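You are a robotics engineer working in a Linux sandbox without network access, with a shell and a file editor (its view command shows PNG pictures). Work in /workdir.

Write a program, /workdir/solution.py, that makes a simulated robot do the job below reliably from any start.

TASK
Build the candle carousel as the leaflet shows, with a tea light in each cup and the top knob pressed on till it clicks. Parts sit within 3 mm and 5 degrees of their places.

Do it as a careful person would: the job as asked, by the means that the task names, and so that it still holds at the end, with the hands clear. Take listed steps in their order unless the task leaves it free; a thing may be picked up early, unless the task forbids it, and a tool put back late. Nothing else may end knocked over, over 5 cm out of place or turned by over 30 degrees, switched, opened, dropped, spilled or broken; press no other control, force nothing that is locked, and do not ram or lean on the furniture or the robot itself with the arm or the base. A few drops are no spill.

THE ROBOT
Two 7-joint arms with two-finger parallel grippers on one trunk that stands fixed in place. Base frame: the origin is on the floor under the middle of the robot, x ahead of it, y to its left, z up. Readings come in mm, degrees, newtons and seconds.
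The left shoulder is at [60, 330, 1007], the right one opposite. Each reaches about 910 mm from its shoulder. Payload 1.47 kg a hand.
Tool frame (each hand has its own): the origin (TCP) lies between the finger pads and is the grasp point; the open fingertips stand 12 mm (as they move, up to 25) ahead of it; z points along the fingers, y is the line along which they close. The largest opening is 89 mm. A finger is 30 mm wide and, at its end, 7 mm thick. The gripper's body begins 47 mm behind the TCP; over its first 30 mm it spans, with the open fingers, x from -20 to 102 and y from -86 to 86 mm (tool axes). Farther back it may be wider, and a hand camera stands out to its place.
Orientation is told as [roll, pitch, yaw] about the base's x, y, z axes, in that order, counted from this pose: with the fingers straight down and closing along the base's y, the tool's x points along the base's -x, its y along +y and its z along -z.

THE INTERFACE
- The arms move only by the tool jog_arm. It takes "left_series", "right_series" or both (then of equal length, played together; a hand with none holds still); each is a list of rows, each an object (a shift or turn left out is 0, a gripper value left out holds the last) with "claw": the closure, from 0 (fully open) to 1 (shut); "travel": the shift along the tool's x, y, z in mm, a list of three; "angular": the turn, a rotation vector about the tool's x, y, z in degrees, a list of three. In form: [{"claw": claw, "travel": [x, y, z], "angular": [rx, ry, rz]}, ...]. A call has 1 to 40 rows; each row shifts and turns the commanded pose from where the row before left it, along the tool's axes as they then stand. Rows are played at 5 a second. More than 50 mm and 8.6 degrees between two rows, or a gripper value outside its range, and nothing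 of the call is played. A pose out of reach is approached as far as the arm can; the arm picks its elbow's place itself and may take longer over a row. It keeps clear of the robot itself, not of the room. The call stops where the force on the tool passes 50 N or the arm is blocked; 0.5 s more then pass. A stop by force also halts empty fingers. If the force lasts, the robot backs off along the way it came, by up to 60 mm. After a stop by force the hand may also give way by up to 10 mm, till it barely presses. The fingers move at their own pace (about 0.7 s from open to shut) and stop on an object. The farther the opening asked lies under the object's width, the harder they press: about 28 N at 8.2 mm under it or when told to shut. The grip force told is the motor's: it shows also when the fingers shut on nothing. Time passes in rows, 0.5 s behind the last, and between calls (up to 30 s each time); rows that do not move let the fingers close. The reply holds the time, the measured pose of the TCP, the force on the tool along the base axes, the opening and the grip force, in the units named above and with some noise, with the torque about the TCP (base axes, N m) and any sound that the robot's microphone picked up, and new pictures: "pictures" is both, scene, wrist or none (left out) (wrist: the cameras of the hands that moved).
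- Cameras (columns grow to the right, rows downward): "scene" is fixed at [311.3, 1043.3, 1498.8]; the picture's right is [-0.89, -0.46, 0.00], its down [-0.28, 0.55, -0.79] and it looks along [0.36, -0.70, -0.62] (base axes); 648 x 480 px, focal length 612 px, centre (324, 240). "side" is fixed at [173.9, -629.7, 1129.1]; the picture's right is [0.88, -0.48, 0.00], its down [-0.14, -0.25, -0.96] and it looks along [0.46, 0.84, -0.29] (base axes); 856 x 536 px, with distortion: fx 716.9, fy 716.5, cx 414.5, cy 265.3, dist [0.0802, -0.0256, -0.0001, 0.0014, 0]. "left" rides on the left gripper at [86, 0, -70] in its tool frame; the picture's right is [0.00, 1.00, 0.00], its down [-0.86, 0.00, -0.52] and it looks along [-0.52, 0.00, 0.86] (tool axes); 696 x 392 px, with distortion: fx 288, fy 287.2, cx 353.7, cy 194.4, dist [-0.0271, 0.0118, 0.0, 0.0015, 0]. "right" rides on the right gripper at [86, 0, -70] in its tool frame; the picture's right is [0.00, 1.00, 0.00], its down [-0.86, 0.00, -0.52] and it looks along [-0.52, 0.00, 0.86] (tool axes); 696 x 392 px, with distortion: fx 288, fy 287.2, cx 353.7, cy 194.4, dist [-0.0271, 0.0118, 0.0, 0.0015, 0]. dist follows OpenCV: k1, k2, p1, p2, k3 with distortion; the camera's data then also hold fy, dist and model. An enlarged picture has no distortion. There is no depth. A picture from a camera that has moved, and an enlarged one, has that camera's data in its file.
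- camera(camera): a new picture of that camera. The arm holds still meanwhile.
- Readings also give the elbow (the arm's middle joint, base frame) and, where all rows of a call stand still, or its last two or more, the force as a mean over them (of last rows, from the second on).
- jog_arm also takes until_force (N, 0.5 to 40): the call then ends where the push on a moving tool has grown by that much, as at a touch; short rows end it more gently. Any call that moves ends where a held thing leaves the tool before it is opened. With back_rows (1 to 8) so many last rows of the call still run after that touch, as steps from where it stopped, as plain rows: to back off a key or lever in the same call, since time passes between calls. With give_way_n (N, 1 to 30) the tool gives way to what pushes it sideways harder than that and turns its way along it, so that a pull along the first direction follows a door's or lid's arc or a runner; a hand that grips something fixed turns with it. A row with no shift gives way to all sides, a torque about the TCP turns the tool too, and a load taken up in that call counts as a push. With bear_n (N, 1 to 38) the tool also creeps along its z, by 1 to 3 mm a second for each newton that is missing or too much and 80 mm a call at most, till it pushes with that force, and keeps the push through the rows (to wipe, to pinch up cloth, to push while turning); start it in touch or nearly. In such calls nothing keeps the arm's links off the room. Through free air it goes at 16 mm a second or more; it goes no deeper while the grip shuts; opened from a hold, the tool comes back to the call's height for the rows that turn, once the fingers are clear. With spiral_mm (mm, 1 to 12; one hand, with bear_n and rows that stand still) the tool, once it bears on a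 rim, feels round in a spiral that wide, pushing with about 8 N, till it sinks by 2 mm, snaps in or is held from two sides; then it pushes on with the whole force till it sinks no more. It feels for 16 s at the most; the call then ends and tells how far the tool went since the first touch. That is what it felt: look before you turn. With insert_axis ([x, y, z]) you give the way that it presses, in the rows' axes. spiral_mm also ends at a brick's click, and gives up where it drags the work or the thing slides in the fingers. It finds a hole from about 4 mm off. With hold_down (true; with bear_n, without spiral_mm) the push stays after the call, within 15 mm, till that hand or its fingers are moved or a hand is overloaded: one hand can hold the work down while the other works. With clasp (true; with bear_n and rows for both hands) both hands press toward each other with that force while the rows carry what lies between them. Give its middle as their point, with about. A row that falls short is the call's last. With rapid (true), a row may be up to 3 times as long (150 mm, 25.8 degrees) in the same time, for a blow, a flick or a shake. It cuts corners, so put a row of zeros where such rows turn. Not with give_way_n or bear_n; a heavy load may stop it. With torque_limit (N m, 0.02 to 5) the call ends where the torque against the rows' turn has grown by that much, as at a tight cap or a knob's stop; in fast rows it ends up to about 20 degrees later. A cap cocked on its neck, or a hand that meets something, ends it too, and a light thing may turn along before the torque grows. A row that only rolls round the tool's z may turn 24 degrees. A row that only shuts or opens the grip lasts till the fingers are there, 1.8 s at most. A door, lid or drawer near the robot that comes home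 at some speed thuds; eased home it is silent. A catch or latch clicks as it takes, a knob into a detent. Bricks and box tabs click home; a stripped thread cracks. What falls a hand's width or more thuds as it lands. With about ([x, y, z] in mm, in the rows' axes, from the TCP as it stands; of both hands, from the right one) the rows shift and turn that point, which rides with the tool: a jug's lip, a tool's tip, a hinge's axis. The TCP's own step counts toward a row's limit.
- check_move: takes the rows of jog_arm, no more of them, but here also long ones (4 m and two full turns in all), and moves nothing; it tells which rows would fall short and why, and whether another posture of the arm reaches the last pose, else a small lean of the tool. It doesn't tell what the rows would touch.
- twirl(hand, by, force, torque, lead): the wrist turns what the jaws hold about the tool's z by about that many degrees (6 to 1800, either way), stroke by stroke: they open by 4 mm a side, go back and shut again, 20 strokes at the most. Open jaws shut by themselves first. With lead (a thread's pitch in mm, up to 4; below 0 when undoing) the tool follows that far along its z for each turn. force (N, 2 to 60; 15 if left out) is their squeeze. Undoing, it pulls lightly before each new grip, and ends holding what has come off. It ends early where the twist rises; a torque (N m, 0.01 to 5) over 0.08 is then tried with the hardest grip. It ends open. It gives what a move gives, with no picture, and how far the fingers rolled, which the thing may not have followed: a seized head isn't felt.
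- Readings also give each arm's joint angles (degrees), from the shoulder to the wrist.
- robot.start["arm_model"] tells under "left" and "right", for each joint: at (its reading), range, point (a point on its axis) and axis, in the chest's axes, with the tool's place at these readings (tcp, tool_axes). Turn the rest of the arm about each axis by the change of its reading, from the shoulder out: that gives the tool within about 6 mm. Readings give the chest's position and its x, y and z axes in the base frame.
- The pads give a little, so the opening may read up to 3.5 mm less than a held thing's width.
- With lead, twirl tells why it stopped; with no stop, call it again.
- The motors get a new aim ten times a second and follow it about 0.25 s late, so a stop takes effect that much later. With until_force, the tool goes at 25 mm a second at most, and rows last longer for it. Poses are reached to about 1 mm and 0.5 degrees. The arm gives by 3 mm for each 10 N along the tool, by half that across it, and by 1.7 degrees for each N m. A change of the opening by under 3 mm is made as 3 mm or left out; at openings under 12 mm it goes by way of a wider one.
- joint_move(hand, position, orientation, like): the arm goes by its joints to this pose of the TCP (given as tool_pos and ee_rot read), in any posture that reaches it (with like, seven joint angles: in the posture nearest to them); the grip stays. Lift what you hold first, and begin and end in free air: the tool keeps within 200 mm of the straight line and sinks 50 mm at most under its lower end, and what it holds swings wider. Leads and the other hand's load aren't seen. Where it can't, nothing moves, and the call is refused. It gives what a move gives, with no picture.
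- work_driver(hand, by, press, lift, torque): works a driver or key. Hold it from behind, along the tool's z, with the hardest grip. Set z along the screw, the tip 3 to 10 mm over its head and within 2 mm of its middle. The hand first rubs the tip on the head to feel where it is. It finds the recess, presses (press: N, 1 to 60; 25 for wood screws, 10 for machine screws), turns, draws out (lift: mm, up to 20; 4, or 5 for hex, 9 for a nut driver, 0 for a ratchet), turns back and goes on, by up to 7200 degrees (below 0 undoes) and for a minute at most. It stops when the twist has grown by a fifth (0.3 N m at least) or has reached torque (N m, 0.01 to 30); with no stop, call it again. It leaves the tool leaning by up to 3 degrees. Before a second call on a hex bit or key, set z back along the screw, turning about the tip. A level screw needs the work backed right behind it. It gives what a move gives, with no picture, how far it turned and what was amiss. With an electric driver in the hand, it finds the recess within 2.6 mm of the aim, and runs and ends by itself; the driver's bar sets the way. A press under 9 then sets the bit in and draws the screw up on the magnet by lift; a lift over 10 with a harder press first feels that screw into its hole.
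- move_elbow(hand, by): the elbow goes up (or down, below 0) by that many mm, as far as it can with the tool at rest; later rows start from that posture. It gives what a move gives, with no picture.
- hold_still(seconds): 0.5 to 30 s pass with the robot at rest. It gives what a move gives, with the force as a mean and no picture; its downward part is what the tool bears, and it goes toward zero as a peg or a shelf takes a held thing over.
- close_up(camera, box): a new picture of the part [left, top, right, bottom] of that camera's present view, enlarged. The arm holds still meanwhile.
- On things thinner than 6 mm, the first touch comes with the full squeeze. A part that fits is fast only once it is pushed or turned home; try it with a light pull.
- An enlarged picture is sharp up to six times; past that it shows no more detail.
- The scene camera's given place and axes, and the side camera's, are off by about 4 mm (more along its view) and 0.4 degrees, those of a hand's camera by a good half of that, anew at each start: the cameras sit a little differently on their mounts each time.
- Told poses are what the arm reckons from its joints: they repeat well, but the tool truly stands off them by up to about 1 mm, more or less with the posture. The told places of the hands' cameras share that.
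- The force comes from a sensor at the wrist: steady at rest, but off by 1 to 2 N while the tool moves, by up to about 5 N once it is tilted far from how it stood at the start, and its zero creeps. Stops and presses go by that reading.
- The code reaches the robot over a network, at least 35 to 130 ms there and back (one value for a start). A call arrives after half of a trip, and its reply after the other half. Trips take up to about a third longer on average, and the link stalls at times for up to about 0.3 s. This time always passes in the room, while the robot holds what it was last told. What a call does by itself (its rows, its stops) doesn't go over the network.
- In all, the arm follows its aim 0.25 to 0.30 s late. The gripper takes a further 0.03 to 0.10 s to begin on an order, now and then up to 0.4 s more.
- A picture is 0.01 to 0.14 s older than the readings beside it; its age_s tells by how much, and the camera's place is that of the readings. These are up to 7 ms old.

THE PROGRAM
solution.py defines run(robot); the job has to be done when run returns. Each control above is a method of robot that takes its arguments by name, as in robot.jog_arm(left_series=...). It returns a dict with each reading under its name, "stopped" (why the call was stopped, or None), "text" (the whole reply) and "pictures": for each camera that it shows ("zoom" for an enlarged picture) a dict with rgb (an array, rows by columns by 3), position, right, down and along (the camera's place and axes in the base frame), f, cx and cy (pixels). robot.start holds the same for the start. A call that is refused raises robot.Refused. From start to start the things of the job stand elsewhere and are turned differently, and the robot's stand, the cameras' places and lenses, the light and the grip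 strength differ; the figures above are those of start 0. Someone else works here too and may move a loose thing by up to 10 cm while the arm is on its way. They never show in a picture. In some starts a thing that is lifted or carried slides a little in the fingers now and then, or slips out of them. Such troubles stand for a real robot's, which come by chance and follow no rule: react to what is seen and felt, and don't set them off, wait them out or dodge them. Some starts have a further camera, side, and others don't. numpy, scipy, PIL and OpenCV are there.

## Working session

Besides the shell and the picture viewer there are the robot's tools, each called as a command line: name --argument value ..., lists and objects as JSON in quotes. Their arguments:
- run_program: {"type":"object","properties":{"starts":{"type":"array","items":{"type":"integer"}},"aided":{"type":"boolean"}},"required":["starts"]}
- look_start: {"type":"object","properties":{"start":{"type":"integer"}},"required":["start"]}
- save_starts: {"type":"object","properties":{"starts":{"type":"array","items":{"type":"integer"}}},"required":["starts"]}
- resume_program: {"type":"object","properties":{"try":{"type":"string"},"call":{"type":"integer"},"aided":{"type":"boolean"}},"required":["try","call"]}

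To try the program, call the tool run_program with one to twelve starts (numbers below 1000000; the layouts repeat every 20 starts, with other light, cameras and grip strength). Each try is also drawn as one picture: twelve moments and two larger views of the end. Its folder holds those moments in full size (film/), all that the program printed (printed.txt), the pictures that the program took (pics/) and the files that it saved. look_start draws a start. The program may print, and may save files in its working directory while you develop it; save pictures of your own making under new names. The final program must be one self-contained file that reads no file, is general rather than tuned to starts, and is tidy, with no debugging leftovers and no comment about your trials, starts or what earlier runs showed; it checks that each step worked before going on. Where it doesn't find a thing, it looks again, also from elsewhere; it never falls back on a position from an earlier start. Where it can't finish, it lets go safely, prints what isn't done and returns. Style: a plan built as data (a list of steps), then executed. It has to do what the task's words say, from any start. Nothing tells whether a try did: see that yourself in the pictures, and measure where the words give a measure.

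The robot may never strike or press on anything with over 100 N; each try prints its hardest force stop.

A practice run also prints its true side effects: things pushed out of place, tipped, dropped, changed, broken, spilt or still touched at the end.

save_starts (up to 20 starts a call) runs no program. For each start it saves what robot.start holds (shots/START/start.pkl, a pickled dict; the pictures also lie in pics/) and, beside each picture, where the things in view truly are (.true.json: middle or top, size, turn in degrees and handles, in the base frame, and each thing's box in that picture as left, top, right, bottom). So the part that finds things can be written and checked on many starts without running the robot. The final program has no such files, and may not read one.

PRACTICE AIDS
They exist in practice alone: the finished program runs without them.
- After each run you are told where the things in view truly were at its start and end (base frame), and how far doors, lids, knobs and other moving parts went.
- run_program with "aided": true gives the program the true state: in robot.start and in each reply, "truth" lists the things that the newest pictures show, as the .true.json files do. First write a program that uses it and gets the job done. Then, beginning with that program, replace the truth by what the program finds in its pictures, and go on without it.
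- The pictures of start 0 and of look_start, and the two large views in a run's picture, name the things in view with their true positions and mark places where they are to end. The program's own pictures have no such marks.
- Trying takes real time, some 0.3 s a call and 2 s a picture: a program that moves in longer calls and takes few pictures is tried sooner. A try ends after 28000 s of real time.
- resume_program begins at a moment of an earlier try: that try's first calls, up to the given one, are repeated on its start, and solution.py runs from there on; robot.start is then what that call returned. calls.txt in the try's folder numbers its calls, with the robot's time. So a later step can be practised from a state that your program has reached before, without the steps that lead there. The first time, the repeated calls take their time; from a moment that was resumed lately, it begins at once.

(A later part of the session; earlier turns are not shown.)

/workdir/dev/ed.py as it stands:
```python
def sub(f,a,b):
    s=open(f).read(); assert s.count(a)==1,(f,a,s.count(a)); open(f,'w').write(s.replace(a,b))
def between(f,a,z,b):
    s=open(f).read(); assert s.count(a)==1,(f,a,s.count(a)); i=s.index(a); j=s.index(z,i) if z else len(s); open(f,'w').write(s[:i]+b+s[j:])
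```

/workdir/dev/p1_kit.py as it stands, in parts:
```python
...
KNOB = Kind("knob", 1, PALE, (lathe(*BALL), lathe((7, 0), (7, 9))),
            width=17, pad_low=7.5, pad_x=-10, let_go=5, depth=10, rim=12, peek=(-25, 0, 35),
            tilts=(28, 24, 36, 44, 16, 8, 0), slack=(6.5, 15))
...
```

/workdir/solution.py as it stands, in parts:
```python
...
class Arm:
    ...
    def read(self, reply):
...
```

```bash
cd /workdir/dev && cat p5_job.py; cat build.sh; cat harness.py
```

```text
# ---------------------------------------------------------------------------- the job

LOOKOUTS = ((540, -50, 0), (530, -200, 20), (530, 110, 20), (470, -50, 30))
PROBES = ((0, 0), (0, 0), (1, 0), (-1, 0), (0, 1), (0, -1))


class Builder:
    """Carries out the steps of the plan."""

    def __init__(self, robot):
        self.robot, self.scene, self.arm = robot, Scene(), Arm(robot)
        self.reach, self.eye = self.arm.reach, Eye(robot, self.arm, self.scene)
        self.lookouts = [np.r_[self.reach.shoulder + offset, 0, 31, 0] for offset in LOOKOUTS]
        self.tour = itertools.cycle(self.lookouts)
        self.taken_from, self.tries = None, Counter()

    @property
    def held(self):
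        return next((thing for thing in self.scene if thing.host is self.arm), None)

    def space(self, width, without=(), load=None):
        things = [t for t in self.scene if t is not self.held and t not in without]
        return Space(self.reach, things, width, load)

    def seat_space(self, seat):
        """The room for the hand as it lets go at this seat."""
        kind, host = seat.kind, seat.host
        return self.space(kind.width + kind.let_go, [host, host.host] + self.scene.loose(kind))

    def travel(self, goal):
        space = self.space(self.arm.width, load=self.held)
        if space.clearance(self.arm.stance) < 1:
            self.arm.move(shifted(self.arm.stance, up=30), stride=6)
        for stance, room in space.route(self.arm.stance, goal):
            self.arm.move(stance, stride=max(8.0, 1.85 * room))

    def best_stance(self, kind, pose, grip, space, rise):
        """The roomiest stance that holds a part of this kind upright at this pose, and its ease."""
        bearing = self.reach.bearing(pose[:3, 3])
        if kind.period:
            turns = wrap(yaw_of(pose) + np.arange(0, 360, kind.period) - bearing)
        else:
            turns = np.arange(-160, 161, 4)
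        best_ease, best = -np.inf, None
        for turn in sorted(turns, key=abs):
            cost = 0 if kind.period else abs(turn) / 80
            if best_ease >= Space.ROOMY - cost:
                break
            stance = self.reach.stance_of(upright(pose, bearing + turn) @ inverse(grip))
            ease = space.ease([shifted(stance, up=up) for up in np.linspace(0, rise, 3)]) - cost
            if ease > best_ease:
                best_ease, best = ease, stance
        return best_ease, best

    def next_seat(self, kind):
        """Far seats come first; the fan is kept in balance by filling opposite slots in turn."""
        seats = self.scene.free_seats(kind)
        if kind is BLADE:
            numbers = [seat.number for seat in seats]
            seats = [seat for seat in seats if (seat.number + 3) % 6 not in numbers] or seats
        return max(seats, key=lambda seat: norm(seat.pose[:3, 3] - self.reach.shoulder))

    def choose(self, seat):
        """The part to take for this seat, and the hand's tilt that leaves room at both ends."""
        kind, options = seat.kind, []
        for rank, tilt in enumerate(kind.tilts):
            grip = grip_for(kind, tilt)
            placing = self.best_stance(kind, seat.pose, grip, self.seat_space(seat), kind.depth + 20)[0]
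            for part in self.scene.loose(kind):
                space = self.space(kind.width + kind.gape, [part])
                ease = min(placing, self.best_stance(kind, part.pose, grip, space, kind.hover)[0])
                cost = (0.4 * rank + norm(part.position - seat.pose[:3, 3]) / 100
                        + 2 * self.tries[seat, tilt] + 2 * self.tries[part])
                if ease >= 1:
                    options.append((min(ease, 8) - cost, part, tilt))
        if not options:
            raise Setback(f"no {kind.name} is found that the hand has room to take")
        _, part, tilt = max(options, key=lambda option: option[0])
        self.tries.update([(seat, tilt), part])
        return part, tilt

    def pick(self, part, tilt):
        kind, arm = part.kind, self.arm
        grip, opening = grip_for(kind, tilt), min(kind.width + kind.gape, FULL_OPENING)
        for _ in range(3):
            expected = part.position
            stance = self.best_stance(kind, part.pose, grip, self.space(opening, [part]), kind.hover)[1]
            self.travel(shifted(stance, up=kind.hover))
            arm.grip(opening)
            if not self.eye.sees(part):
                self.scene.remove(part)
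                raise Setback(f"the {kind.name} is no longer where it was")
            if norm(part.position - expected) < 6:
                break
        part.put(kind.facing(part.pose, stance[3]))
        stance, expected = self.reach.stance_of(upright(part.pose) @ inverse(grip)), part.position
        arm.move(shifted(stance, up=kind.top - kind.pad_low + 8), stride=14)
        taken = (not arm.lower(stance[2], force=8, stride=5)
                 and self.eye.sees(part) and norm(part.position - expected) < 4)
        if taken:
            arm.grip(kind.width - 13)
        if not taken or not self.grips(kind):
            arm.grip(opening)
            arm.move(shifted(arm.stance, up=kind.hover), stride=8)
            self.scene.remove(part)
            raise Setback(f"the {kind.name} is not between the fingers")
        self.taken_from = part.pose
        self.scene.add_holder(part)
        part.hand_to(arm)
        part.place[1, 3] = 0
        arm.move(shifted(arm.stance, up=16), stride=4)
        arm.move(shifted(arm.stance, up=29), stride=14)
        self.eye.measure(part)

    def grips(self, kind):
        self.arm.settle()
        return abs(self.arm.width - kind.width) < 3.5

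    def approach(self, part, pose, space):
        """Brings the part near this pose, to look at both; tells if the part is seen."""
        stance = self.best_stance(part.kind, pose, part.place, space, part.kind.depth + 20)[1]
        (ahead, aside, up), space = part.kind.peek, self.space(self.arm.width, load=part)
        peeks = [shifted(stance, share * ahead, share * side * aside, up, tilt)
                 for share in (1, 0.5, 0) for tilt in (0, 6, 12) for side in (1, -1)]
        self.travel(max(peeks, key=lambda peek: min(space.ease([peek]), 5)))
        return self.eye.sees(part)

    def seating_stance(self, part, pose, space, fall):
        """The stance that brings the part to this pose, upright if there is room for that."""
        kind, options = part.kind, []
        yaw = yaw_of(kind.facing(pose, yaw_of(part.pose)))
        for lean, turn in itertools.product((0, -2, 2, -4, 4), (0,) if kind.period else (0, -6, 6)):
            target = frame(*apply(pose, kind.tip), yaw + turn, lean) @ frame(*-kind.tip)
            stance = self.reach.stance_of(target @ inverse(part.place))
            ease = space.ease([shifted(stance, up=up) for up in (fall, 15, 30)])
            if ease >= 1:
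                options.append((min(ease, 2.5) - abs(lean) / 3 - abs(turn) / 30, stance))
        return max(options, key=lambda option: option[0])[1] if options else None

    def insert(self, part, pose, space, rim, probe):
        """Lowers the part to this pose and tells if it went in; if not, lifts it off again.

        Where the pads would meet the rim round it, the part is left to fall the last bit."""
        kind, arm = part.kind, self.arm
        fall = max(0, rim + 0.3 - pad_height(kind, part.place))
        stance = self.seating_stance(part, pose, space, fall)
        if stance is None:
            return False
        entry = shifted(stance, *probe, up=kind.depth + 3)
        arm.move(shifted(entry, up=7), stride=10)
        arm.move(entry, stride=4)
        for force in (5, 10):
            arm.lower(stance[2] + (fall or -force - 4), force, stride=1.5)
            if arm.height - stance[2] < fall + 1.5:
                return True
        if arm.height - stance[2] < kind.depth / 2:
            return True
        arm.move(shifted(entry, up=7), stride=4)
        return False

    def let_go(self, part):
        kind, arm = part.kind, self.arm
        arm.grip(min(kind.width + kind.let_go, FULL_OPENING))
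        part.hand_to(None)
        arm.move(shifted(arm.stance, up=max(kind.top - kind.pad_low + 12, 30)), stride=10)

    def place(self, part, seat):
        """Seats the held part, feeling round for the way in, and looks how it sits."""
        kind = part.kind
        for probe in PROBES:
            if not self.approach(part, seat.pose, self.seat_space(seat)):
                raise Setback(f"the {kind.name} is not seen in the hand")
            if not self.eye.sees(seat.host):
                raise Setback(f"the {seat.host.kind.name} is not seen")
            if self.insert(part, seat.pose, self.seat_space(seat), kind.rim, probe):
                break
        else:
            raise Setback(f"the {kind.name} does not go into its seat")
        self.let_go(part)
        seat.take(part)
        self.eye.measure(seat.host)
        seen = self.eye.sees(part, tilt=2)
        self.scene.settle(part)
        if not (seen and part.seat):
            part.hand_to(None)
            raise Setback(f"the {kind.name} does not sit well")

    def empty_hand(self):
        """Returns what the hand still holds to where it came from."""
        part = self.held
        if part and not self.grips(part.kind):
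            self.scene.remove(part)
        elif part:
            pose, space = self.taken_from, self.space(part.kind.width + part.kind.let_go)
            for probe in PROBES:
                self.approach(part, pose, space)
                if self.insert(part, pose, space, 0, probe):
                    break
            else:
                self.arm.lower(self.arm.height - part.kind.depth - 30, force=5, stride=2)
            self.let_go(part)

    def park(self, step):
        """Takes the right arm out of the way and the left one over the table."""
        park = self.reach.shoulder * [1, -1, 1] + [340, -320, 43]
        self.robot.joint_move(hand="right", position=park.tolist(), orientation=[0, 0, -45],
                              like=self.robot.start["right_joint angles"])
        self.arm.unfold(self.lookouts[0])
        self.arm.grip(FULL_OPENING)

    def calibrate(self, step):
        for lookout in self.lookouts:
            self.travel(lookout)
            if self.eye.calibrate():
                return
        raise Setback("the fingers are not seen clearly")

    def survey(self, step):
        """Looks over the mat, each time from another place, till no part is missing."""
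        self.empty_hand()
        for _ in self.lookouts:
            self.travel(next(self.tour))
            self.arm.grip(FULL_OPENING)
            self.eye.survey()
            if all(len(self.scene.of(kind)) == kind.count for kind in LEAFLET):
                break

    def fit(self, step):
        seat = self.next_seat(step.kind)
        part, tilt = self.choose(seat)
        self.pick(part, tilt)
        self.place(part, seat)

    def press(self, step):
        """Pushes the knob down with the shut fingertips, harder and harder, till it clicks."""
        knob, arm = self.scene.seated(KNOB)[0], self.arm
        grip = frame(z=-KNOB.top - fingertip(0))
        stance = self.best_stance(KNOB, knob.pose, grip, self.space(0, [knob]), 20)[1]
        self.travel(shifted(stance, up=20))
        arm.grip(0)
        arm.move(shifted(stance, up=6), stride=6)
        for force in (15, 28, 40):
            if not arm.clicked:
                arm.lower(stance[2] - 1.4 * force, force, stride=force / 10)
        arm.move(shifted(stance, up=30), stride=8)
        if not arm.clicked:
            raise Setback("the knob has not clicked")

    def inspect(self, step):
        self.survey(step)
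        for kind in LEAFLET:
            if len(self.scene.seated(kind)) < kind.count:
                raise Setback(f"a {kind.name} is not in its seat")

    def withdraw(self, step=None):
        self.empty_hand()
        self.travel(shifted(self.lookouts[0], ahead=-60, up=40))

    def has_done(self, step):
        if step.action == "fit":
            return len(self.scene.seated(step.kind)) >= step.number
        return step.action == "press" and self.arm.clicked


@dataclass(frozen=True)
class Step:
    action: str
    kind: Kind = None
    number: int = 1

    def __str__(self):
        return f"{self.action} {self.kind.name} {self.number}" if self.kind else self.action


PLAN = [Step("park"),
        Step("calibrate"),
        Step("survey"),
        *(Step("fit", kind, n + 1) for kind in LEAFLET for n in range(kind.count)),
        Step("press", KNOB),
        Step("inspect"),
        Step("withdraw")]
MOST_SETBACKS = 5


def run(robot):
    """Works through the plan. After a setback it looks over the mat again and goes on."""
    builder, setbacks, index = Builder(robot), Counter(), 0
    while index < len(PLAN):
        step = PLAN[index]
        try:
            if not builder.has_done(step):
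                getattr(builder, step.action)(step)
            index += 1
        except (Setback, robot.Refused) as setback:
            print(f"{step}: {setback}")
            setbacks[step] += 1
            if setbacks[step] > MOST_SETBACKS:
                print("Not done:", ", ".join(str(step) for step in PLAN[index:] if not builder.has_done(step)))
                with suppress(Setback, robot.Refused):
                    builder.withdraw()
                return
            index = min(index, PLAN.index(Step("survey")))
    print("The carousel is built, and its knob has clicked.")
#!/bin/bash
# build.sh [dev]
cd /workdir/dev; cat p1_kit.py p2_hand.py p3_sight.py p4_eye.py p5_job.py > final.py 2>/dev/null
if [ "$1" = dev ]; then cat final.py harness.py > ../solution.py; elif [ "$1" = final ]; then cp final.py ../solution.py; fi


# ============================================================ development harness (not part of the final program)
import pickle, time, sys, traceback
np.set_printoptions(precision=1, suppress=True, linewidth=200)
LOG, OUT, STATE = [], open('out.txt', 'w'), {'clock': 0, 'truth': None, 'pic': None, 'reply': None}
_print = print
def log(*a):
    _print(f"[{STATE['clock']:6.1f} #{STATE.get('n', 0)}]", *a, file=OUT, flush=True)
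def print(*a):
    log("PRINT", *a); _print(f"[{STATE['clock']:.0f}]", *a)
CENTRE = {"post": ("carousel post", [0, 0, 83.5]), "tree": ("wooden tree", [0, 0, 22.5]), "cup": ("candle cup", [0, 0, 6.5]),
          "tea light": ("tea light", [0, 0, 8]), "hub": ("fan hub", [0, 0, 7]), "blade": ("fan blade", [38, 0, 4]), "knob": ("knob", [0, 0, 11]), "base": ("base", [0, 0, -9])}

class Spy:
    def __init__(s, robot): s.robot, s.start, s.Refused = robot, robot.start, robot.Refused
    def __getattr__(s, name):
        def call(**k):
            r = getattr(s.robot, name)(**k)
            STATE['n'] = STATE.get('n', 0) + 1
            STATE['clock'] = r.get('clock', STATE['clock'])
            if r.get('pictures'): STATE['pic'], STATE['truth'] = next(iter(r['pictures'].values())), r.get('truth')
            if name == 'jog_arm': STATE['reply'] = r
            if r.get('heard'): log('      HEARD', r['heard'])
            if r.get('stopped') and 'as much as was asked' not in r['stopped']: log('      STOPPED', r['stopped'])
            return r
        return call

def wrapm(cls, name):
    def deco(f):
        old = getattr(cls, name)
        setattr(cls, name, lambda self, *a, **k: f(old, self, *a, **k))
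    return deco

def snapshot(eye):
    ix = {id(t): i for i, t in enumerate(eye.scene)}
    return [(t.kind.name, t.place.copy(), "hand" if t.host is eye.arm else ix.get(id(t.host)), t.seat and t.seat.number) for t in eye.scene]

def record(eye, tag, **k):
    pic = dict(STATE['pic']); pic['rgb'] = cv2.imencode('.jpg', pic['rgb'][:, :, ::-1], [cv2.IMWRITE_JPEG_QUALITY, 95, cv2.IMWRITE_JPEG_SAMPLING_FACTOR, cv2.IMWRITE_JPEG_SAMPLING_FACTOR_444])[1]
    LOG.append(dict(tag=tag, pic=pic, hand=eye.arm.pose, mount=eye.mount, width=eye.arm.width, truth=STATE['truth'], clock=STATE['clock'], n=STATE['n'], things=snapshot(eye), **k))

@wrapm(Eye, 'view')
def _(old, eye, points=None):
    v = old(eye, points)
    if points is None: record(eye, ('whole',))
    return v

@wrapm(Eye, 'calibrate')
def _(old, eye):
    m = eye.mount; ok = old(eye); record(eye, ('fingers',)); log('mount shift', (eye.mount - m)[:3, 3], 'told', m[:3, 3], ok); return ok

@wrapm(Eye, 'measure')
def _(old, eye, thing, *a, **k):
    f = sys._getframe(2); names = []
    while f and len(names) < 8: names.append(f.f_code.co_name); f = f.f_back
    who = next((n for n in names if n in ('pick', 'approach', 'place', 'search', 'check', 'survey', 'find_base', 'press', 'turn_up', 'set_down', 'regrip')), '?')
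    eye.arm.settle(); before = thing.pose; q = old(eye, thing, *a, **k); T = thing.pose
    U = upright(eye.arm.pose)[:3, :3]
    d = np.r_[(T[:3, 3] - before[:3, 3]) @ U, Rotation.from_matrix(T[:3, :3] @ before[:3, :3].T).as_rotvec(degrees=True) @ U]
    extra = ''
    if thing.seat: off = inverse(thing.seat.pose) @ T; extra = f' seat-off {off[:3, 3]} lean {lean_of(off):.1f} yaw {yaw_of(off):.1f}'
    name, c = CENTRE.get(thing.kind.name, ('zzz', 0))
    tr = [t for t in STATE['truth'] or [] if name in t['name']]
    if tr:
        t = min(tr, key=lambda t: norm(apply(T, c) - t['centre']))
        if norm(apply(T, c) - t['centre']) < 30: extra += f" truth-mine {(t['centre'] - apply(T, c)) @ U} tilt {t['tilt']}"
    log(f"    see#{len(LOG)} {who} {thing.kind.name}{' held' if thing.host is eye.arm else ''} q={q if q is None else round(float(q), 2)} at {T[:3, 3]} lean {lean_of(T):.1f} d {d}{extra}")
    record(eye, (who, thing.kind.name), before=before, after=T, q=q, index=next((i for i, t in enumerate(eye.scene) if t is thing), None), held=thing.host is eye.arm)
    return q

@wrapm(Arm, 'lower')
def _(old, arm, height, force, stride):
    aim = arm.aim[:3, 3].copy(); met = old(arm, height, force, stride); r = STATE['reply']
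    log(f"    lower {force} N met {met} z {arm.height:.1f} gap {arm.height - STATE.get('home', height):.1f} side {(arm.pose[:3, 3] - aim)[:2] @ upright(arm.pose)[:2, :2]} F {np.array(r['left_ft_force'])} w {arm.width}")
    return met

@wrapm(Arm, 'grip')
def _(old, arm, width):
    old(arm, width)
    if abs(arm.width - width) > 2: log(f"    grip {width:.1f} -> {arm.width} F {STATE['reply']['left_gripper_force']}")

@wrapm(Space, 'route')
def _(old, space, a, b):
    t = time.process_time(); legs = old(space, a, b)
    log('    route to', b, np.array([r for _, r in legs]), f'{time.process_time() - t:.1f}s'); return legs

@wrapm(Builder, 'pick')
def _(old, b, part, *a):
    log('PICK', part.kind.name, part.position, a if np.ndim(a[0]) == 0 else ''); STATE.pop('home', None); return old(b, part, *a)

@wrapm(Builder, 'seating_stance')
def _(old, b, part, *a):
    stance = old(b, part, *a)
    if stance is not None: STATE['home'] = stance[2]
    log('  INSERT', part.kind.name, stance if stance is not None else '[no room]', 'pad', round(pad_height(part.kind, part.place), 1)); return stance

@wrapm(Builder, 'insert')
def _(old, b, part, *a):
    ok = old(b, part, *a); STATE.pop('home', None)
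    log('  INSERTED' if ok else '  JAMMED', part.kind.name); return ok

_run = run
def run(robot):
    try:
        _run(Spy(robot))
    except Exception:
        log(traceback.format_exc()); raise
    finally:
        log('END cpu', round(time.process_time()))
        pickle.dump(LOG, open('log.pkl', 'wb'))
```

```bash
cd /workdir/dev && python - <<'E'
from ed import sub
sub('p1_kit.py','width=17, pad_low=7.5, pad_x=-10, let_go=5,','width=17, pad_low=7.5, pad_x=-10, gape=9, let_go=5,')
E
./build.sh dev && python -c "import ast;ast.parse(open('../solution.py').read())" && cat summ.py
```

```text
import sys,re,glob,collections,numpy as np
S=collections.defaultdict(list); P=collections.defaultdict(list); Q=collections.defaultdict(list)
for f in sorted(sum([glob.glob(f'/workdir/runs/{a}*/out.txt') for a in sys.argv[1:]],[])):
    r=f.split('/')[-2]
    for l in open(f):
        m=re.search(r'INSERT (.*?) \[',l)
        if m: kind=m.group(1); cur=[]; S[kind].append(cur)
        m=re.search(r'lower (\d+) N met (\w+) z \S+ gap (\S+)',l)
        if m and 'cur' in dir() and cur is not None: cur.append(float(m.group(3)))
        if 'JAMMED' in l: cur.append('J'); cur=None
        if 'INSERTED' in l: cur=None
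        m=re.search(r'see#\d+ (\w+) (.*?) q=(\S+)',l)
        if m and m.group(3)!='None' and m.group(1)!='search': Q[m.group(1),m.group(2)].append(float(m.group(3)))
        m=re.search(r'see#\d+ place (.*?) q=.*seat-off \[(.*?)\] lean (\S+) yaw (\S+)',l)
        if m: P[m.group(1)].append([*map(float,m.group(2).split()),float(m.group(3)),float(m.group(4))])
        if 'PRINT' in l or 'STOPPED' in l or 'thud' in l or 'Traceback' in l: print(r,l.strip()[:150])
np.set_printoptions(precision=1,suppress=True)
for k,v in S.items():
    first=[c[0] for c in v if c]
    print(k,len(v),'jams',sum('J' in c for c in v),'second',sum(len(c)>1 for c in v),'gap',np.percentile([c[-1] for c in v if c and 'J' not in c],[0,50,100]),[c for c in v if len(c)>1][:14])
for k,v in P.items():
    v=np.array(v); print('placed',k,len(v),'med',np.median(v,0),'max',np.abs(v).max(0), 'norm max',round(np.linalg.norm(v[:,:3],axis=1).max(),1))
print('; '.join(f"{k[0]} {k[1]} {np.min(v):.2f}/{np.percentile(v,10):.2f}" for k,v in sorted(Q.items())))
```

run_program --starts '[70,71,72,73,74,75]'

```text
start 70: the program ran to its end; ended at 899 s after 603 calls; force stops 0; side effects: none; picture: runs/026_start70/film.png
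truly, at the start (base frame, mm): carousel post middle [795.0, 95.0, 823.0], turned -90.0 degrees; wooden tree middle [795.0, 17.0, 760.0], turned -90.0 degrees; wooden tree middle [795.0, -47.0, 760.0], turned -90.0 degrees; candle cup middle [705.0, 100.0, 732.0], turned -90.0 degrees; tea light middle [615.0, 100.0, 734.0], turned -90.0 degrees; candle cup middle [705.0, 25.0, 732.0], turned -90.0 degrees; tea light middle [615.0, 25.0, 734.0], turned -90.0 degrees; candle cup middle [705.0, -50.0, 732.0], turned -90.0 degrees; tea light middle [615.0, -50.0, 734.0], turned -90.0 degrees; candle cup middle [705.0, -125.0, 732.0], turned -90.0 degrees; tea light middle [615.0, -125.0, 734.0], turned -90.0 degrees; fan hub middle [695.0, 605.0, 745.0], turned -90.0 degrees; fan blade middle [618.0, 395.0, 742.0], turned 0.0 degrees; fan blade middle [618.0, 463.0, 742.0], turned 0.0 degrees; fan blade middle [618.0, 531.0, 742.0], turned 0.0 degrees; fan blade middle [748.0, 395.0, 742.0], turned 0.0 degrees
truly, at the end (base frame, mm): carousel post middle [726.0, 250.0, 827.0], turned -80.0 degrees; wooden tree middle [725.0, 176.0, 766.0], turned -52.0 degrees; wooden tree middle [726.0, 324.0, 766.0], turned -83.0 degrees; candle cup middle [771.0, 204.0, 745.0], turned 31.0 degrees; tea light middle [771.0, 205.0, 748.0], turned 2.0 degrees; candle cup middle [771.0, 295.0, 745.0], turned -57.0 degrees; tea light middle [771.0, 296.0, 748.0], turned -47.0 degrees; candle cup middle [680.0, 205.0, 745.0], turned -63.0 degrees; tea light middle [681.0, 206.0, 748.0], turned -43.0 degrees; candle cup middle [681.0, 295.0, 745.0], turned -38.0 degrees; tea light middle [682.0, 296.0, 748.0], turned -73.0 degrees; fan hub middle [726.0, 249.0, 906.0], turned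 -148.0 degrees; fan blade middle [665.0, 282.0, 915.0], turned 152.0 degrees; fan blade middle [668.0, 213.0, 915.0], turned -148.0 degrees; fan blade middle [723.0, 318.0, 915.0], turned 92.0 degrees; fan blade middle [786.0, 217.0, 915.0], turned -28.0 degrees
[899] The carousel is built, and its knob has clicked.

start 71: the program ran to its end; ended at 900 s after 631 calls; force stops 0; side effects: none; picture: runs/026_start71/film.png
truly, at the start (base frame, mm): carousel post middle [795.0, 95.0, 823.0], turned -90.0 degrees; wooden tree middle [795.0, 17.0, 760.0], turned -90.0 degrees; wooden tree middle [795.0, -47.0, 760.0], turned -90.0 degrees; candle cup middle [705.0, 100.0, 732.0], turned -90.0 degrees; tea light middle [615.0, 100.0, 734.0], turned -90.0 degrees; candle cup middle [705.0, 25.0, 732.0], turned -90.0 degrees; tea light middle [615.0, 25.0, 734.0], turned -90.0 degrees; candle cup middle [705.0, -50.0, 732.0], turned -90.0 degrees; tea light middle [615.0, -50.0, 734.0], turned -90.0 degrees; candle cup middle [705.0, -125.0, 732.0], turned -90.0 degrees; tea light middle [615.0, -125.0, 734.0], turned -90.0 degrees; fan hub middle [695.0, 605.0, 745.0], turned -90.0 degrees; fan blade middle [618.0, 395.0, 742.0], turned 0.0 degrees; fan blade middle [618.0, 463.0, 742.0], turned 0.0 degrees; fan blade middle [618.0, 531.0, 742.0], turned 0.0 degrees; fan blade middle [748.0, 395.0, 742.0], turned 0.0 degrees
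truly, at the end (base frame, mm): carousel post middle [726.0, 251.0, 827.0], turned -79.0 degrees; wooden tree middle [726.0, 176.0, 766.0], turned -57.0 degrees; wooden tree middle [726.0, 325.0, 766.0], turned -79.0 degrees; candle cup middle [771.0, 204.0, 745.0], turned 35.0 degrees; tea light middle [771.0, 205.0, 748.0], turned 3.0 degrees; candle cup middle [772.0, 295.0, 745.0], turned -56.0 degrees; tea light middle [772.0, 295.0, 748.0], turned -49.0 degrees; candle cup middle [681.0, 205.0, 745.0], turned -80.0 degrees; tea light middle [682.0, 205.0, 748.0], turned -40.0 degrees; candle cup middle [681.0, 296.0, 745.0], turned -38.0 degrees; tea light middle [682.0, 296.0, 748.0], turned -69.0 degrees; fan hub middle [726.0, 250.0, 906.0], turned -147.0 degrees; fan blade middle [665.0, 282.0, 915.0], turned 153.0 degrees; fan blade middle [668.0, 214.0, 915.0], turned -148.0 degrees; fan blade middle [723.0, 319.0, 915.0], turned 93.0 degrees; fan blade middle [787.0, 219.0, 915.0], turned -27.0 degrees
[291] fit cup 3: the cup is no longer where it was
[900] The carousel is built, and its knob has clicked.

start 72: the program ran to its end; ended at 876 s after 599 calls; force stops 0; side effects: none; picture: runs/026_start72/film.png
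truly, at the start (base frame, mm): carousel post middle [795.0, 95.0, 823.0], turned -90.0 degrees; wooden tree middle [795.0, 17.0, 760.0], turned -90.0 degrees; wooden tree middle [795.0, -47.0, 760.0], turned -90.0 degrees; candle cup middle [705.0, 100.0, 732.0], turned -90.0 degrees; tea light middle [615.0, 100.0, 734.0], turned -90.0 degrees; candle cup middle [705.0, 25.0, 732.0], turned -90.0 degrees; tea light middle [615.0, 25.0, 734.0], turned -90.0 degrees; candle cup middle [705.0, -50.0, 732.0], turned -90.0 degrees; tea light middle [615.0, -50.0, 734.0], turned -90.0 degrees; candle cup middle [705.0, -125.0, 732.0], turned -90.0 degrees; tea light middle [615.0, -125.0, 734.0], turned -90.0 degrees; fan hub middle [695.0, 605.0, 745.0], turned -90.0 degrees; fan blade middle [618.0, 395.0, 742.0], turned 0.0 degrees; fan blade middle [618.0, 463.0, 742.0], turned 0.0 degrees; fan blade middle [618.0, 531.0, 742.0], turned 0.0 degrees; fan blade middle [748.0, 395.0, 742.0], turned 0.0 degrees
truly, at the end (base frame, mm): carousel post middle [725.0, 250.0, 827.0], turned -79.0 degrees; wooden tree middle [726.0, 176.0, 766.0], turned -52.0 degrees; wooden tree middle [725.0, 325.0, 766.0], turned -79.0 degrees; candle cup middle [771.0, 205.0, 745.0], turned 31.0 degrees; tea light middle [771.0, 205.0, 748.0], turned 3.0 degrees; candle cup middle [770.0, 295.0, 745.0], turned -54.0 degrees; tea light middle [771.0, 295.0, 748.0], turned -143.0 degrees; candle cup middle [681.0, 205.0, 745.0], turned -63.0 degrees; tea light middle [681.0, 205.0, 748.0], turned -40.0 degrees; candle cup middle [681.0, 295.0, 745.0], turned -38.0 degrees; tea light middle [681.0, 295.0, 748.0], turned -57.0 degrees; fan hub middle [725.0, 250.0, 906.0], turned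 -150.0 degrees; fan blade middle [666.0, 285.0, 915.0], turned 150.0 degrees; fan blade middle [666.0, 216.0, 915.0], turned -150.0 degrees; fan blade middle [726.0, 318.0, 915.0], turned 90.0 degrees; fan blade middle [784.0, 216.0, 915.0], turned -30.0 degrees
[876] The carousel is built, and its knob has clicked.

start 73: the program ran to its end; ended at 869 s after 602 calls; force stops 0; side effects: none; picture: runs/026_start73/film.png
truly, at the start (base frame, mm): carousel post middle [795.0, 95.0, 823.0], turned -90.0 degrees; wooden tree middle [795.0, 17.0, 760.0], turned -90.0 degrees; wooden tree middle [795.0, -47.0, 760.0], turned -90.0 degrees; candle cup middle [705.0, 100.0, 732.0], turned -90.0 degrees; tea light middle [615.0, 100.0, 734.0], turned -90.0 degrees; candle cup middle [705.0, 25.0, 732.0], turned -90.0 degrees; tea light middle [615.0, 25.0, 734.0], turned -90.0 degrees; candle cup middle [705.0, -50.0, 732.0], turned -90.0 degrees; tea light middle [615.0, -50.0, 734.0], turned -90.0 degrees; candle cup middle [705.0, -125.0, 732.0], turned -90.0 degrees; tea light middle [615.0, -125.0, 734.0], turned -90.0 degrees; fan hub middle [695.0, 605.0, 745.0], turned -90.0 degrees; fan blade middle [618.0, 395.0, 742.0], turned 0.0 degrees; fan blade middle [618.0, 463.0, 742.0], turned 0.0 degrees; fan blade middle [618.0, 531.0, 742.0], turned 0.0 degrees; fan blade middle [748.0, 395.0, 742.0], turned 0.0 degrees
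truly, at the end (base frame, mm): carousel post middle [725.0, 251.0, 827.0], turned -80.0 degrees; wooden tree middle [725.0, 176.0, 766.0], turned -52.0 degrees; wooden tree middle [726.0, 325.0, 766.0], turned -84.0 degrees; candle cup middle [771.0, 205.0, 745.0], turned 31.0 degrees; tea light middle [771.0, 205.0, 748.0], turned 3.0 degrees; candle cup middle [771.0, 295.0, 745.0], turned -56.0 degrees; tea light middle [771.0, 295.0, 748.0], turned -144.0 degrees; candle cup middle [681.0, 205.0, 745.0], turned -63.0 degrees; tea light middle [681.0, 206.0, 748.0], turned -40.0 degrees; candle cup middle [681.0, 295.0, 745.0], turned -38.0 degrees; tea light middle [681.0, 295.0, 748.0], turned -56.0 degrees; fan hub middle [725.0, 251.0, 906.0], turned -148.0 degrees; fan blade middle [665.0, 283.0, 915.0], turned 152.0 degrees; fan blade middle [667.0, 214.0, 915.0], turned -148.0 degrees; fan blade middle [723.0, 319.0, 915.0], turned 92.0 degrees; fan blade middle [786.0, 219.0, 915.0], turned -28.0 degrees
[869] The carousel is built, and its knob has clicked.

start 74: the program ran to its end; ended at 882 s after 603 calls; force stops 0; side effects: none; picture: runs/026_start74/film.png
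truly, at the start (base frame, mm): carousel post middle [795.0, 95.0, 823.0], turned -90.0 degrees; wooden tree middle [795.0, 17.0, 760.0], turned -90.0 degrees; wooden tree middle [795.0, -47.0, 760.0], turned -90.0 degrees; candle cup middle [705.0, 100.0, 732.0], turned -90.0 degrees; tea light middle [615.0, 100.0, 734.0], turned -90.0 degrees; candle cup middle [705.0, 25.0, 732.0], turned -90.0 degrees; tea light middle [615.0, 25.0, 734.0], turned -90.0 degrees; candle cup middle [705.0, -50.0, 732.0], turned -90.0 degrees; tea light middle [615.0, -50.0, 734.0], turned -90.0 degrees; candle cup middle [705.0, -125.0, 732.0], turned -90.0 degrees; tea light middle [615.0, -125.0, 734.0], turned -90.0 degrees; fan hub middle [695.0, 605.0, 745.0], turned -90.0 degrees; fan blade middle [618.0, 395.0, 742.0], turned 0.0 degrees; fan blade middle [618.0, 463.0, 742.0], turned 0.0 degrees; fan blade middle [618.0, 531.0, 742.0], turned 0.0 degrees; fan blade middle [748.0, 395.0, 742.0], turned 0.0 degrees
truly, at the end (base frame, mm): carousel post middle [725.0, 250.0, 827.0], turned -79.0 degrees; wooden tree middle [726.0, 176.0, 766.0], turned -52.0 degrees; wooden tree middle [725.0, 324.0, 766.0], turned -79.0 degrees; candle cup middle [771.0, 204.0, 745.0], turned 31.0 degrees; tea light middle [771.0, 205.0, 748.0], turned 2.0 degrees; candle cup middle [771.0, 295.0, 745.0], turned -53.0 degrees; tea light middle [771.0, 295.0, 748.0], turned -144.0 degrees; candle cup middle [681.0, 205.0, 745.0], turned -63.0 degrees; tea light middle [681.0, 205.0, 748.0], turned -40.0 degrees; candle cup middle [681.0, 295.0, 745.0], turned -38.0 degrees; tea light middle [682.0, 295.0, 748.0], turned -66.0 degrees; fan hub middle [725.0, 250.0, 906.0], turned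 -146.0 degrees; fan blade middle [664.0, 281.0, 915.0], turned 154.0 degrees; fan blade middle [669.0, 212.0, 915.0], turned -146.0 degrees; fan blade middle [721.0, 319.0, 915.0], turned 94.0 degrees; fan blade middle [787.0, 220.0, 915.0], turned -26.0 degrees
[882] The carousel is built, and its knob has clicked.

start 75: the program ran to its end; ended at 893 s after 633 calls; force stops 0; side effects: none; picture: runs/026_start75/film.png
truly, at the start (base frame, mm): carousel post middle [795.0, 95.0, 823.0], turned -90.0 degrees; wooden tree middle [795.0, 17.0, 760.0], turned -90.0 degrees; wooden tree middle [795.0, -47.0, 760.0], turned -90.0 degrees; candle cup middle [705.0, 100.0, 732.0], turned -90.0 degrees; tea light middle [615.0, 100.0, 734.0], turned -90.0 degrees; candle cup middle [705.0, 25.0, 732.0], turned -90.0 degrees; tea light middle [615.0, 25.0, 734.0], turned -90.0 degrees; candle cup middle [705.0, -50.0, 732.0], turned -90.0 degrees; tea light middle [615.0, -50.0, 734.0], turned -90.0 degrees; candle cup middle [705.0, -125.0, 732.0], turned -90.0 degrees; tea light middle [615.0, -125.0, 734.0], turned -90.0 degrees; fan hub middle [695.0, 605.0, 745.0], turned -90.0 degrees; fan blade middle [618.0, 395.0, 742.0], turned 0.0 degrees; fan blade middle [618.0, 463.0, 742.0], turned 0.0 degrees; fan blade middle [618.0, 531.0, 742.0], turned 0.0 degrees; fan blade middle [748.0, 395.0, 742.0], turned 0.0 degrees
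truly, at the end (base frame, mm): carousel post middle [725.0, 250.0, 827.0], turned -79.0 degrees; wooden tree middle [726.0, 175.0, 766.0], turned -52.0 degrees; wooden tree middle [725.0, 324.0, 766.0], turned -87.0 degrees; candle cup middle [771.0, 205.0, 745.0], turned 31.0 degrees; tea light middle [771.0, 206.0, 748.0], turned -1.0 degrees; candle cup middle [771.0, 295.0, 745.0], turned -55.0 degrees; tea light middle [770.0, 294.0, 748.0], turned -143.0 degrees; candle cup middle [681.0, 204.0, 745.0], turned -70.0 degrees; tea light middle [682.0, 205.0, 748.0], turned -40.0 degrees; candle cup middle [681.0, 295.0, 745.0], turned -39.0 degrees; tea light middle [681.0, 295.0, 748.0], turned -58.0 degrees; fan hub middle [725.0, 249.0, 906.0], turned -149.0 degrees; fan blade middle [665.0, 282.0, 915.0], turned 151.0 degrees; fan blade middle [667.0, 214.0, 915.0], turned -149.0 degrees; fan blade middle [724.0, 318.0, 915.0], turned 91.0 degrees; fan blade middle [785.0, 216.0, 915.0], turned -29.0 degrees
[290] fit cup 3: the cup is not between the fingers
[893] The carousel is built, and its knob has clicked.
```

```bash
cd /workdir/dev && python summ.py 026; grep -n -B12 -A6 "not between" ../runs/026_start75/out.txt | cut -c1-200; cat ../runs/026_start70/printed.txt | head
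```

```text
026_start70 [ 898.9 #603] PRINT The carousel is built, and its knob has clicked.
026_start71 [ 290.9 #185] PRINT fit cup 3: the cup is no longer where it was
026_start71 [ 899.8 #631] PRINT The carousel is built, and its knob has clicked.
026_start72 [ 876.1 #599] PRINT The carousel is built, and its knob has clicked.
026_start73 [ 869.2 #602] PRINT The carousel is built, and its knob has clicked.
026_start74 [ 881.5 #603] PRINT The carousel is built, and its knob has clicked.
026_start75 [ 290.1 #190] PRINT fit cup 3: the cup is not between the fingers
026_start75 [ 893.4 #633] PRINT The carousel is built, and its knob has clicked.
post 6 jams 0 second 0 gap [0.4 0.7 0.9] []
tree 12 jams 0 second 3 gap [0.1 0.6 1.2] [[9.9, 0.5], [5.3, 0.7], [9.6, 0.4]]
cup 24 jams 0 second 13 gap [-0.3  1.3  2.4] [[1.8, 2.1], [2.5, 2.4], [1.9, 1.8], [1.9, 1.9], [2.1, 2.1], [2.3, 2.3], [1.9, 2.0], [2.3, 2.0], [3.5, 2.1], [1.9, 1.7], [3.7, 2.0], [1.5, 1.5], [1.7, 1.1]]
tea light 24 jams 0 second 0 gap [4.7 5.8 7.1] []
hub 6 jams 0 second 0 gap [-0.8 -0.6 -0.4] []
blade 36 jams 0 second 0 gap [-1.5  0.1  0.8] []
knob 6 jams 0 second 0 gap [3.9 4.2 5. ] []
placed post 18 med [-0.3 -0.1  0.7  0.3  0. ] max [0.9 1.2 1.  0.4 0. ] norm max 1.6
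placed tree 12 med [0.  0.1 0.4 0.2 0. ] max [0.2 0.3 0.8 0.3 0. ] norm max 0.9
placed cup 72 med [ 0.2 -0.2  0.5  0.1  0. ] max [0.8 1.  1.2 0.7 0. ] norm max 1.6
placed tea light 24 med [ 0.4 -0.1  0.5  0.2  0. ] max [0.8 1.4 0.8 2.6 0. ] norm max 1.5
placed hub 90 med [  0.    0.   -0.6   0.7 -59.3] max [ 1.   1.   1.7  1.8 61.4] norm max 1.8
placed blade 36 med [ 0.5  0.  -0.1  1.9 -0.2] max [1.  0.8 1.  3.6 1.6] norm max 1.4
placed knob 6 med [-0.2  0.2  2.1  1.4  0. ] max [0.4 0.6 2.5 1.8 0. ] norm max 2.6
approach blade held 0.52/0.54; approach cup held 0.51/0.52; approach hub held 0.60/0.60; approach knob held 0.68/0.69; approach post held 0.62/0.63; approach tea light held 0.60/0.61; approach tree held 0.56/0.56; check blade 0.43/0.52; check cup 0.56/0.57; check hub 0.57/0.57; check knob 0.52/0.52; check post 0.65/0.65; check tea light 0.61/0.62; check tree 0.57/0.57; find_base base 0.75/0.75; pick blade 0.62/0.64; pick blade held 0.60/0.61; pick cup 0.03/0.60; pick cup held 0.56/0.57; pick hub 0.76/0.76; pick hub held 0.72/0.72; pick knob 0.69/0.70; pick knob held 0.73/0.76; pick post 0.62/0.62; pick post held 0.61/0.61; pick tea light 0.61/0.65; pick tea light held 0.58/0.59; pick tree 0.48/0.50; pick tree held 0.55/0.55; place base 0.66/0.70; place blade 0.57/0.59; place cup 0.54/0.55; place hub 0.46/0.56; place knob 0.69/0.69; place post 0.49/0.50; place tea light 0.66/0.71; place tree 0.54/0.56; survey base 0.62/0.62
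101-[ 254.9 #169]     see#62 approach cup held q=0.52 at [768.5 295.8 764.1] lean 0.2 d [ 0.  -0.   0.1 -0.1 -0.1  0. ]
102-[ 254.9 #170]     see#63 place base q=0.68 at [724.6 249.9 743.7] lean 0.2 d [ 0.1 -0.4  0.3 -0.1  0.2 -0. ]
103-[ 254.9 #170]   INSERT cup [769.4 294.9 768.6   9.4   0.9   0.4] pad 6.2
104-[ 260.8 #173]     lower 5 N met True z 768.8 gap 0.2 side [0.3 0.3] F [-0.4  0.6  0.8] w 42.8
105-[ 260.8 #173]   INSERTED cup
106-[ 264.2 #177]     see#64 place base q=0.7 at [724.8 250.5 743.6] lean 0.3 d [ 0.3  0.5 -0.1 -0.2  0.1 -0. ]
107-[ 264.2 #178]     see#65 place cup q=0.59 at [769.9 295.6 738.9] lean 0.4 d [ 0.3 -0.1  0.6 -0.3 -0.3  0. ] seat-off [ 0.3 -0.   0.7] lean 0.5 yaw 0.0
108-[ 264.2 #178] PICK cup [706.1 -50.  726.6] (8,)
109-[ 264.2 #178]     route to [707.7 -51.  803.1 -30.5   8.    0. ] [ 5.9 14.  13.5] 2.9s
110-[ 282.8 #184]     see#66 pick cup q=0.64 at [704.7 -49.4 725.8] lean 0.1 d [-1.4 -0.2 -0.8 -0.  -0.   0. ]
111-[ 285.8 #186]     lower 8 N met False z 756.9 gap -0.4 side [ 0.1 -0.2] F [0.4 0.1 0.1] w 59.5
112-[ 286.9 #188]     see#67 pick cup q=0.03 at [704.7 -49.4 725.8] lean 0.1 d [0. 0. 0. 0. 0. 0.]
113:[ 290.1 #190] PRINT fit cup 3: the cup is not between the fingers
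114-[ 290.1 #190]     route to [ 590.   130.  1026.9    0.    31.     0. ] [14.] 0.2s
115-[ 295.5 #195]     see#69 survey base q=0.71 at [724.1 250.2 743.9] lean 0.1 d [-0.7 -0.3  0.3  0.1 -0.2  0.4]
116-[ 295.5 #196]     see#70 check post q=0.65 at [724.5 250.9 743.9] lean 0.1 d [ 0.3  0.7 -0.   0.1 -0.2  0. ] seat-off [ 0.3  0.7 -0. ] lean 0.2 yaw 0.0
117-[ 295.5 #197]     see#71 check tree q=0.7 at [723.7 324.7 743.9] lean 0.1 d [ 0.3  0.6  0.  -0.  -0.   0. ] seat-off [0.3 0.6 0. ] lean 0.0 yaw 0.0
118-[ 295.5 #198]     see#72 check tree q=0.58 at [725.  176.3 744. ] lean 0.2 d [ 0.2  0.1  0.  -0.1 -0.2  0. ] seat-off [0.2 0.1 0. ] lean 0.2 yaw -0.0
119-[ 295.5 #199]     see#73 check cup q=0.66 at [770.3 205.7 739.5] lean 0.3 d [ 0.8  0.2  0.5 -0.1 -0.4  0. ] seat-off [0.8 0.2 0.5] lean 0.4 yaw 0.0
[899] The carousel is built, and its knob has clicked.
```

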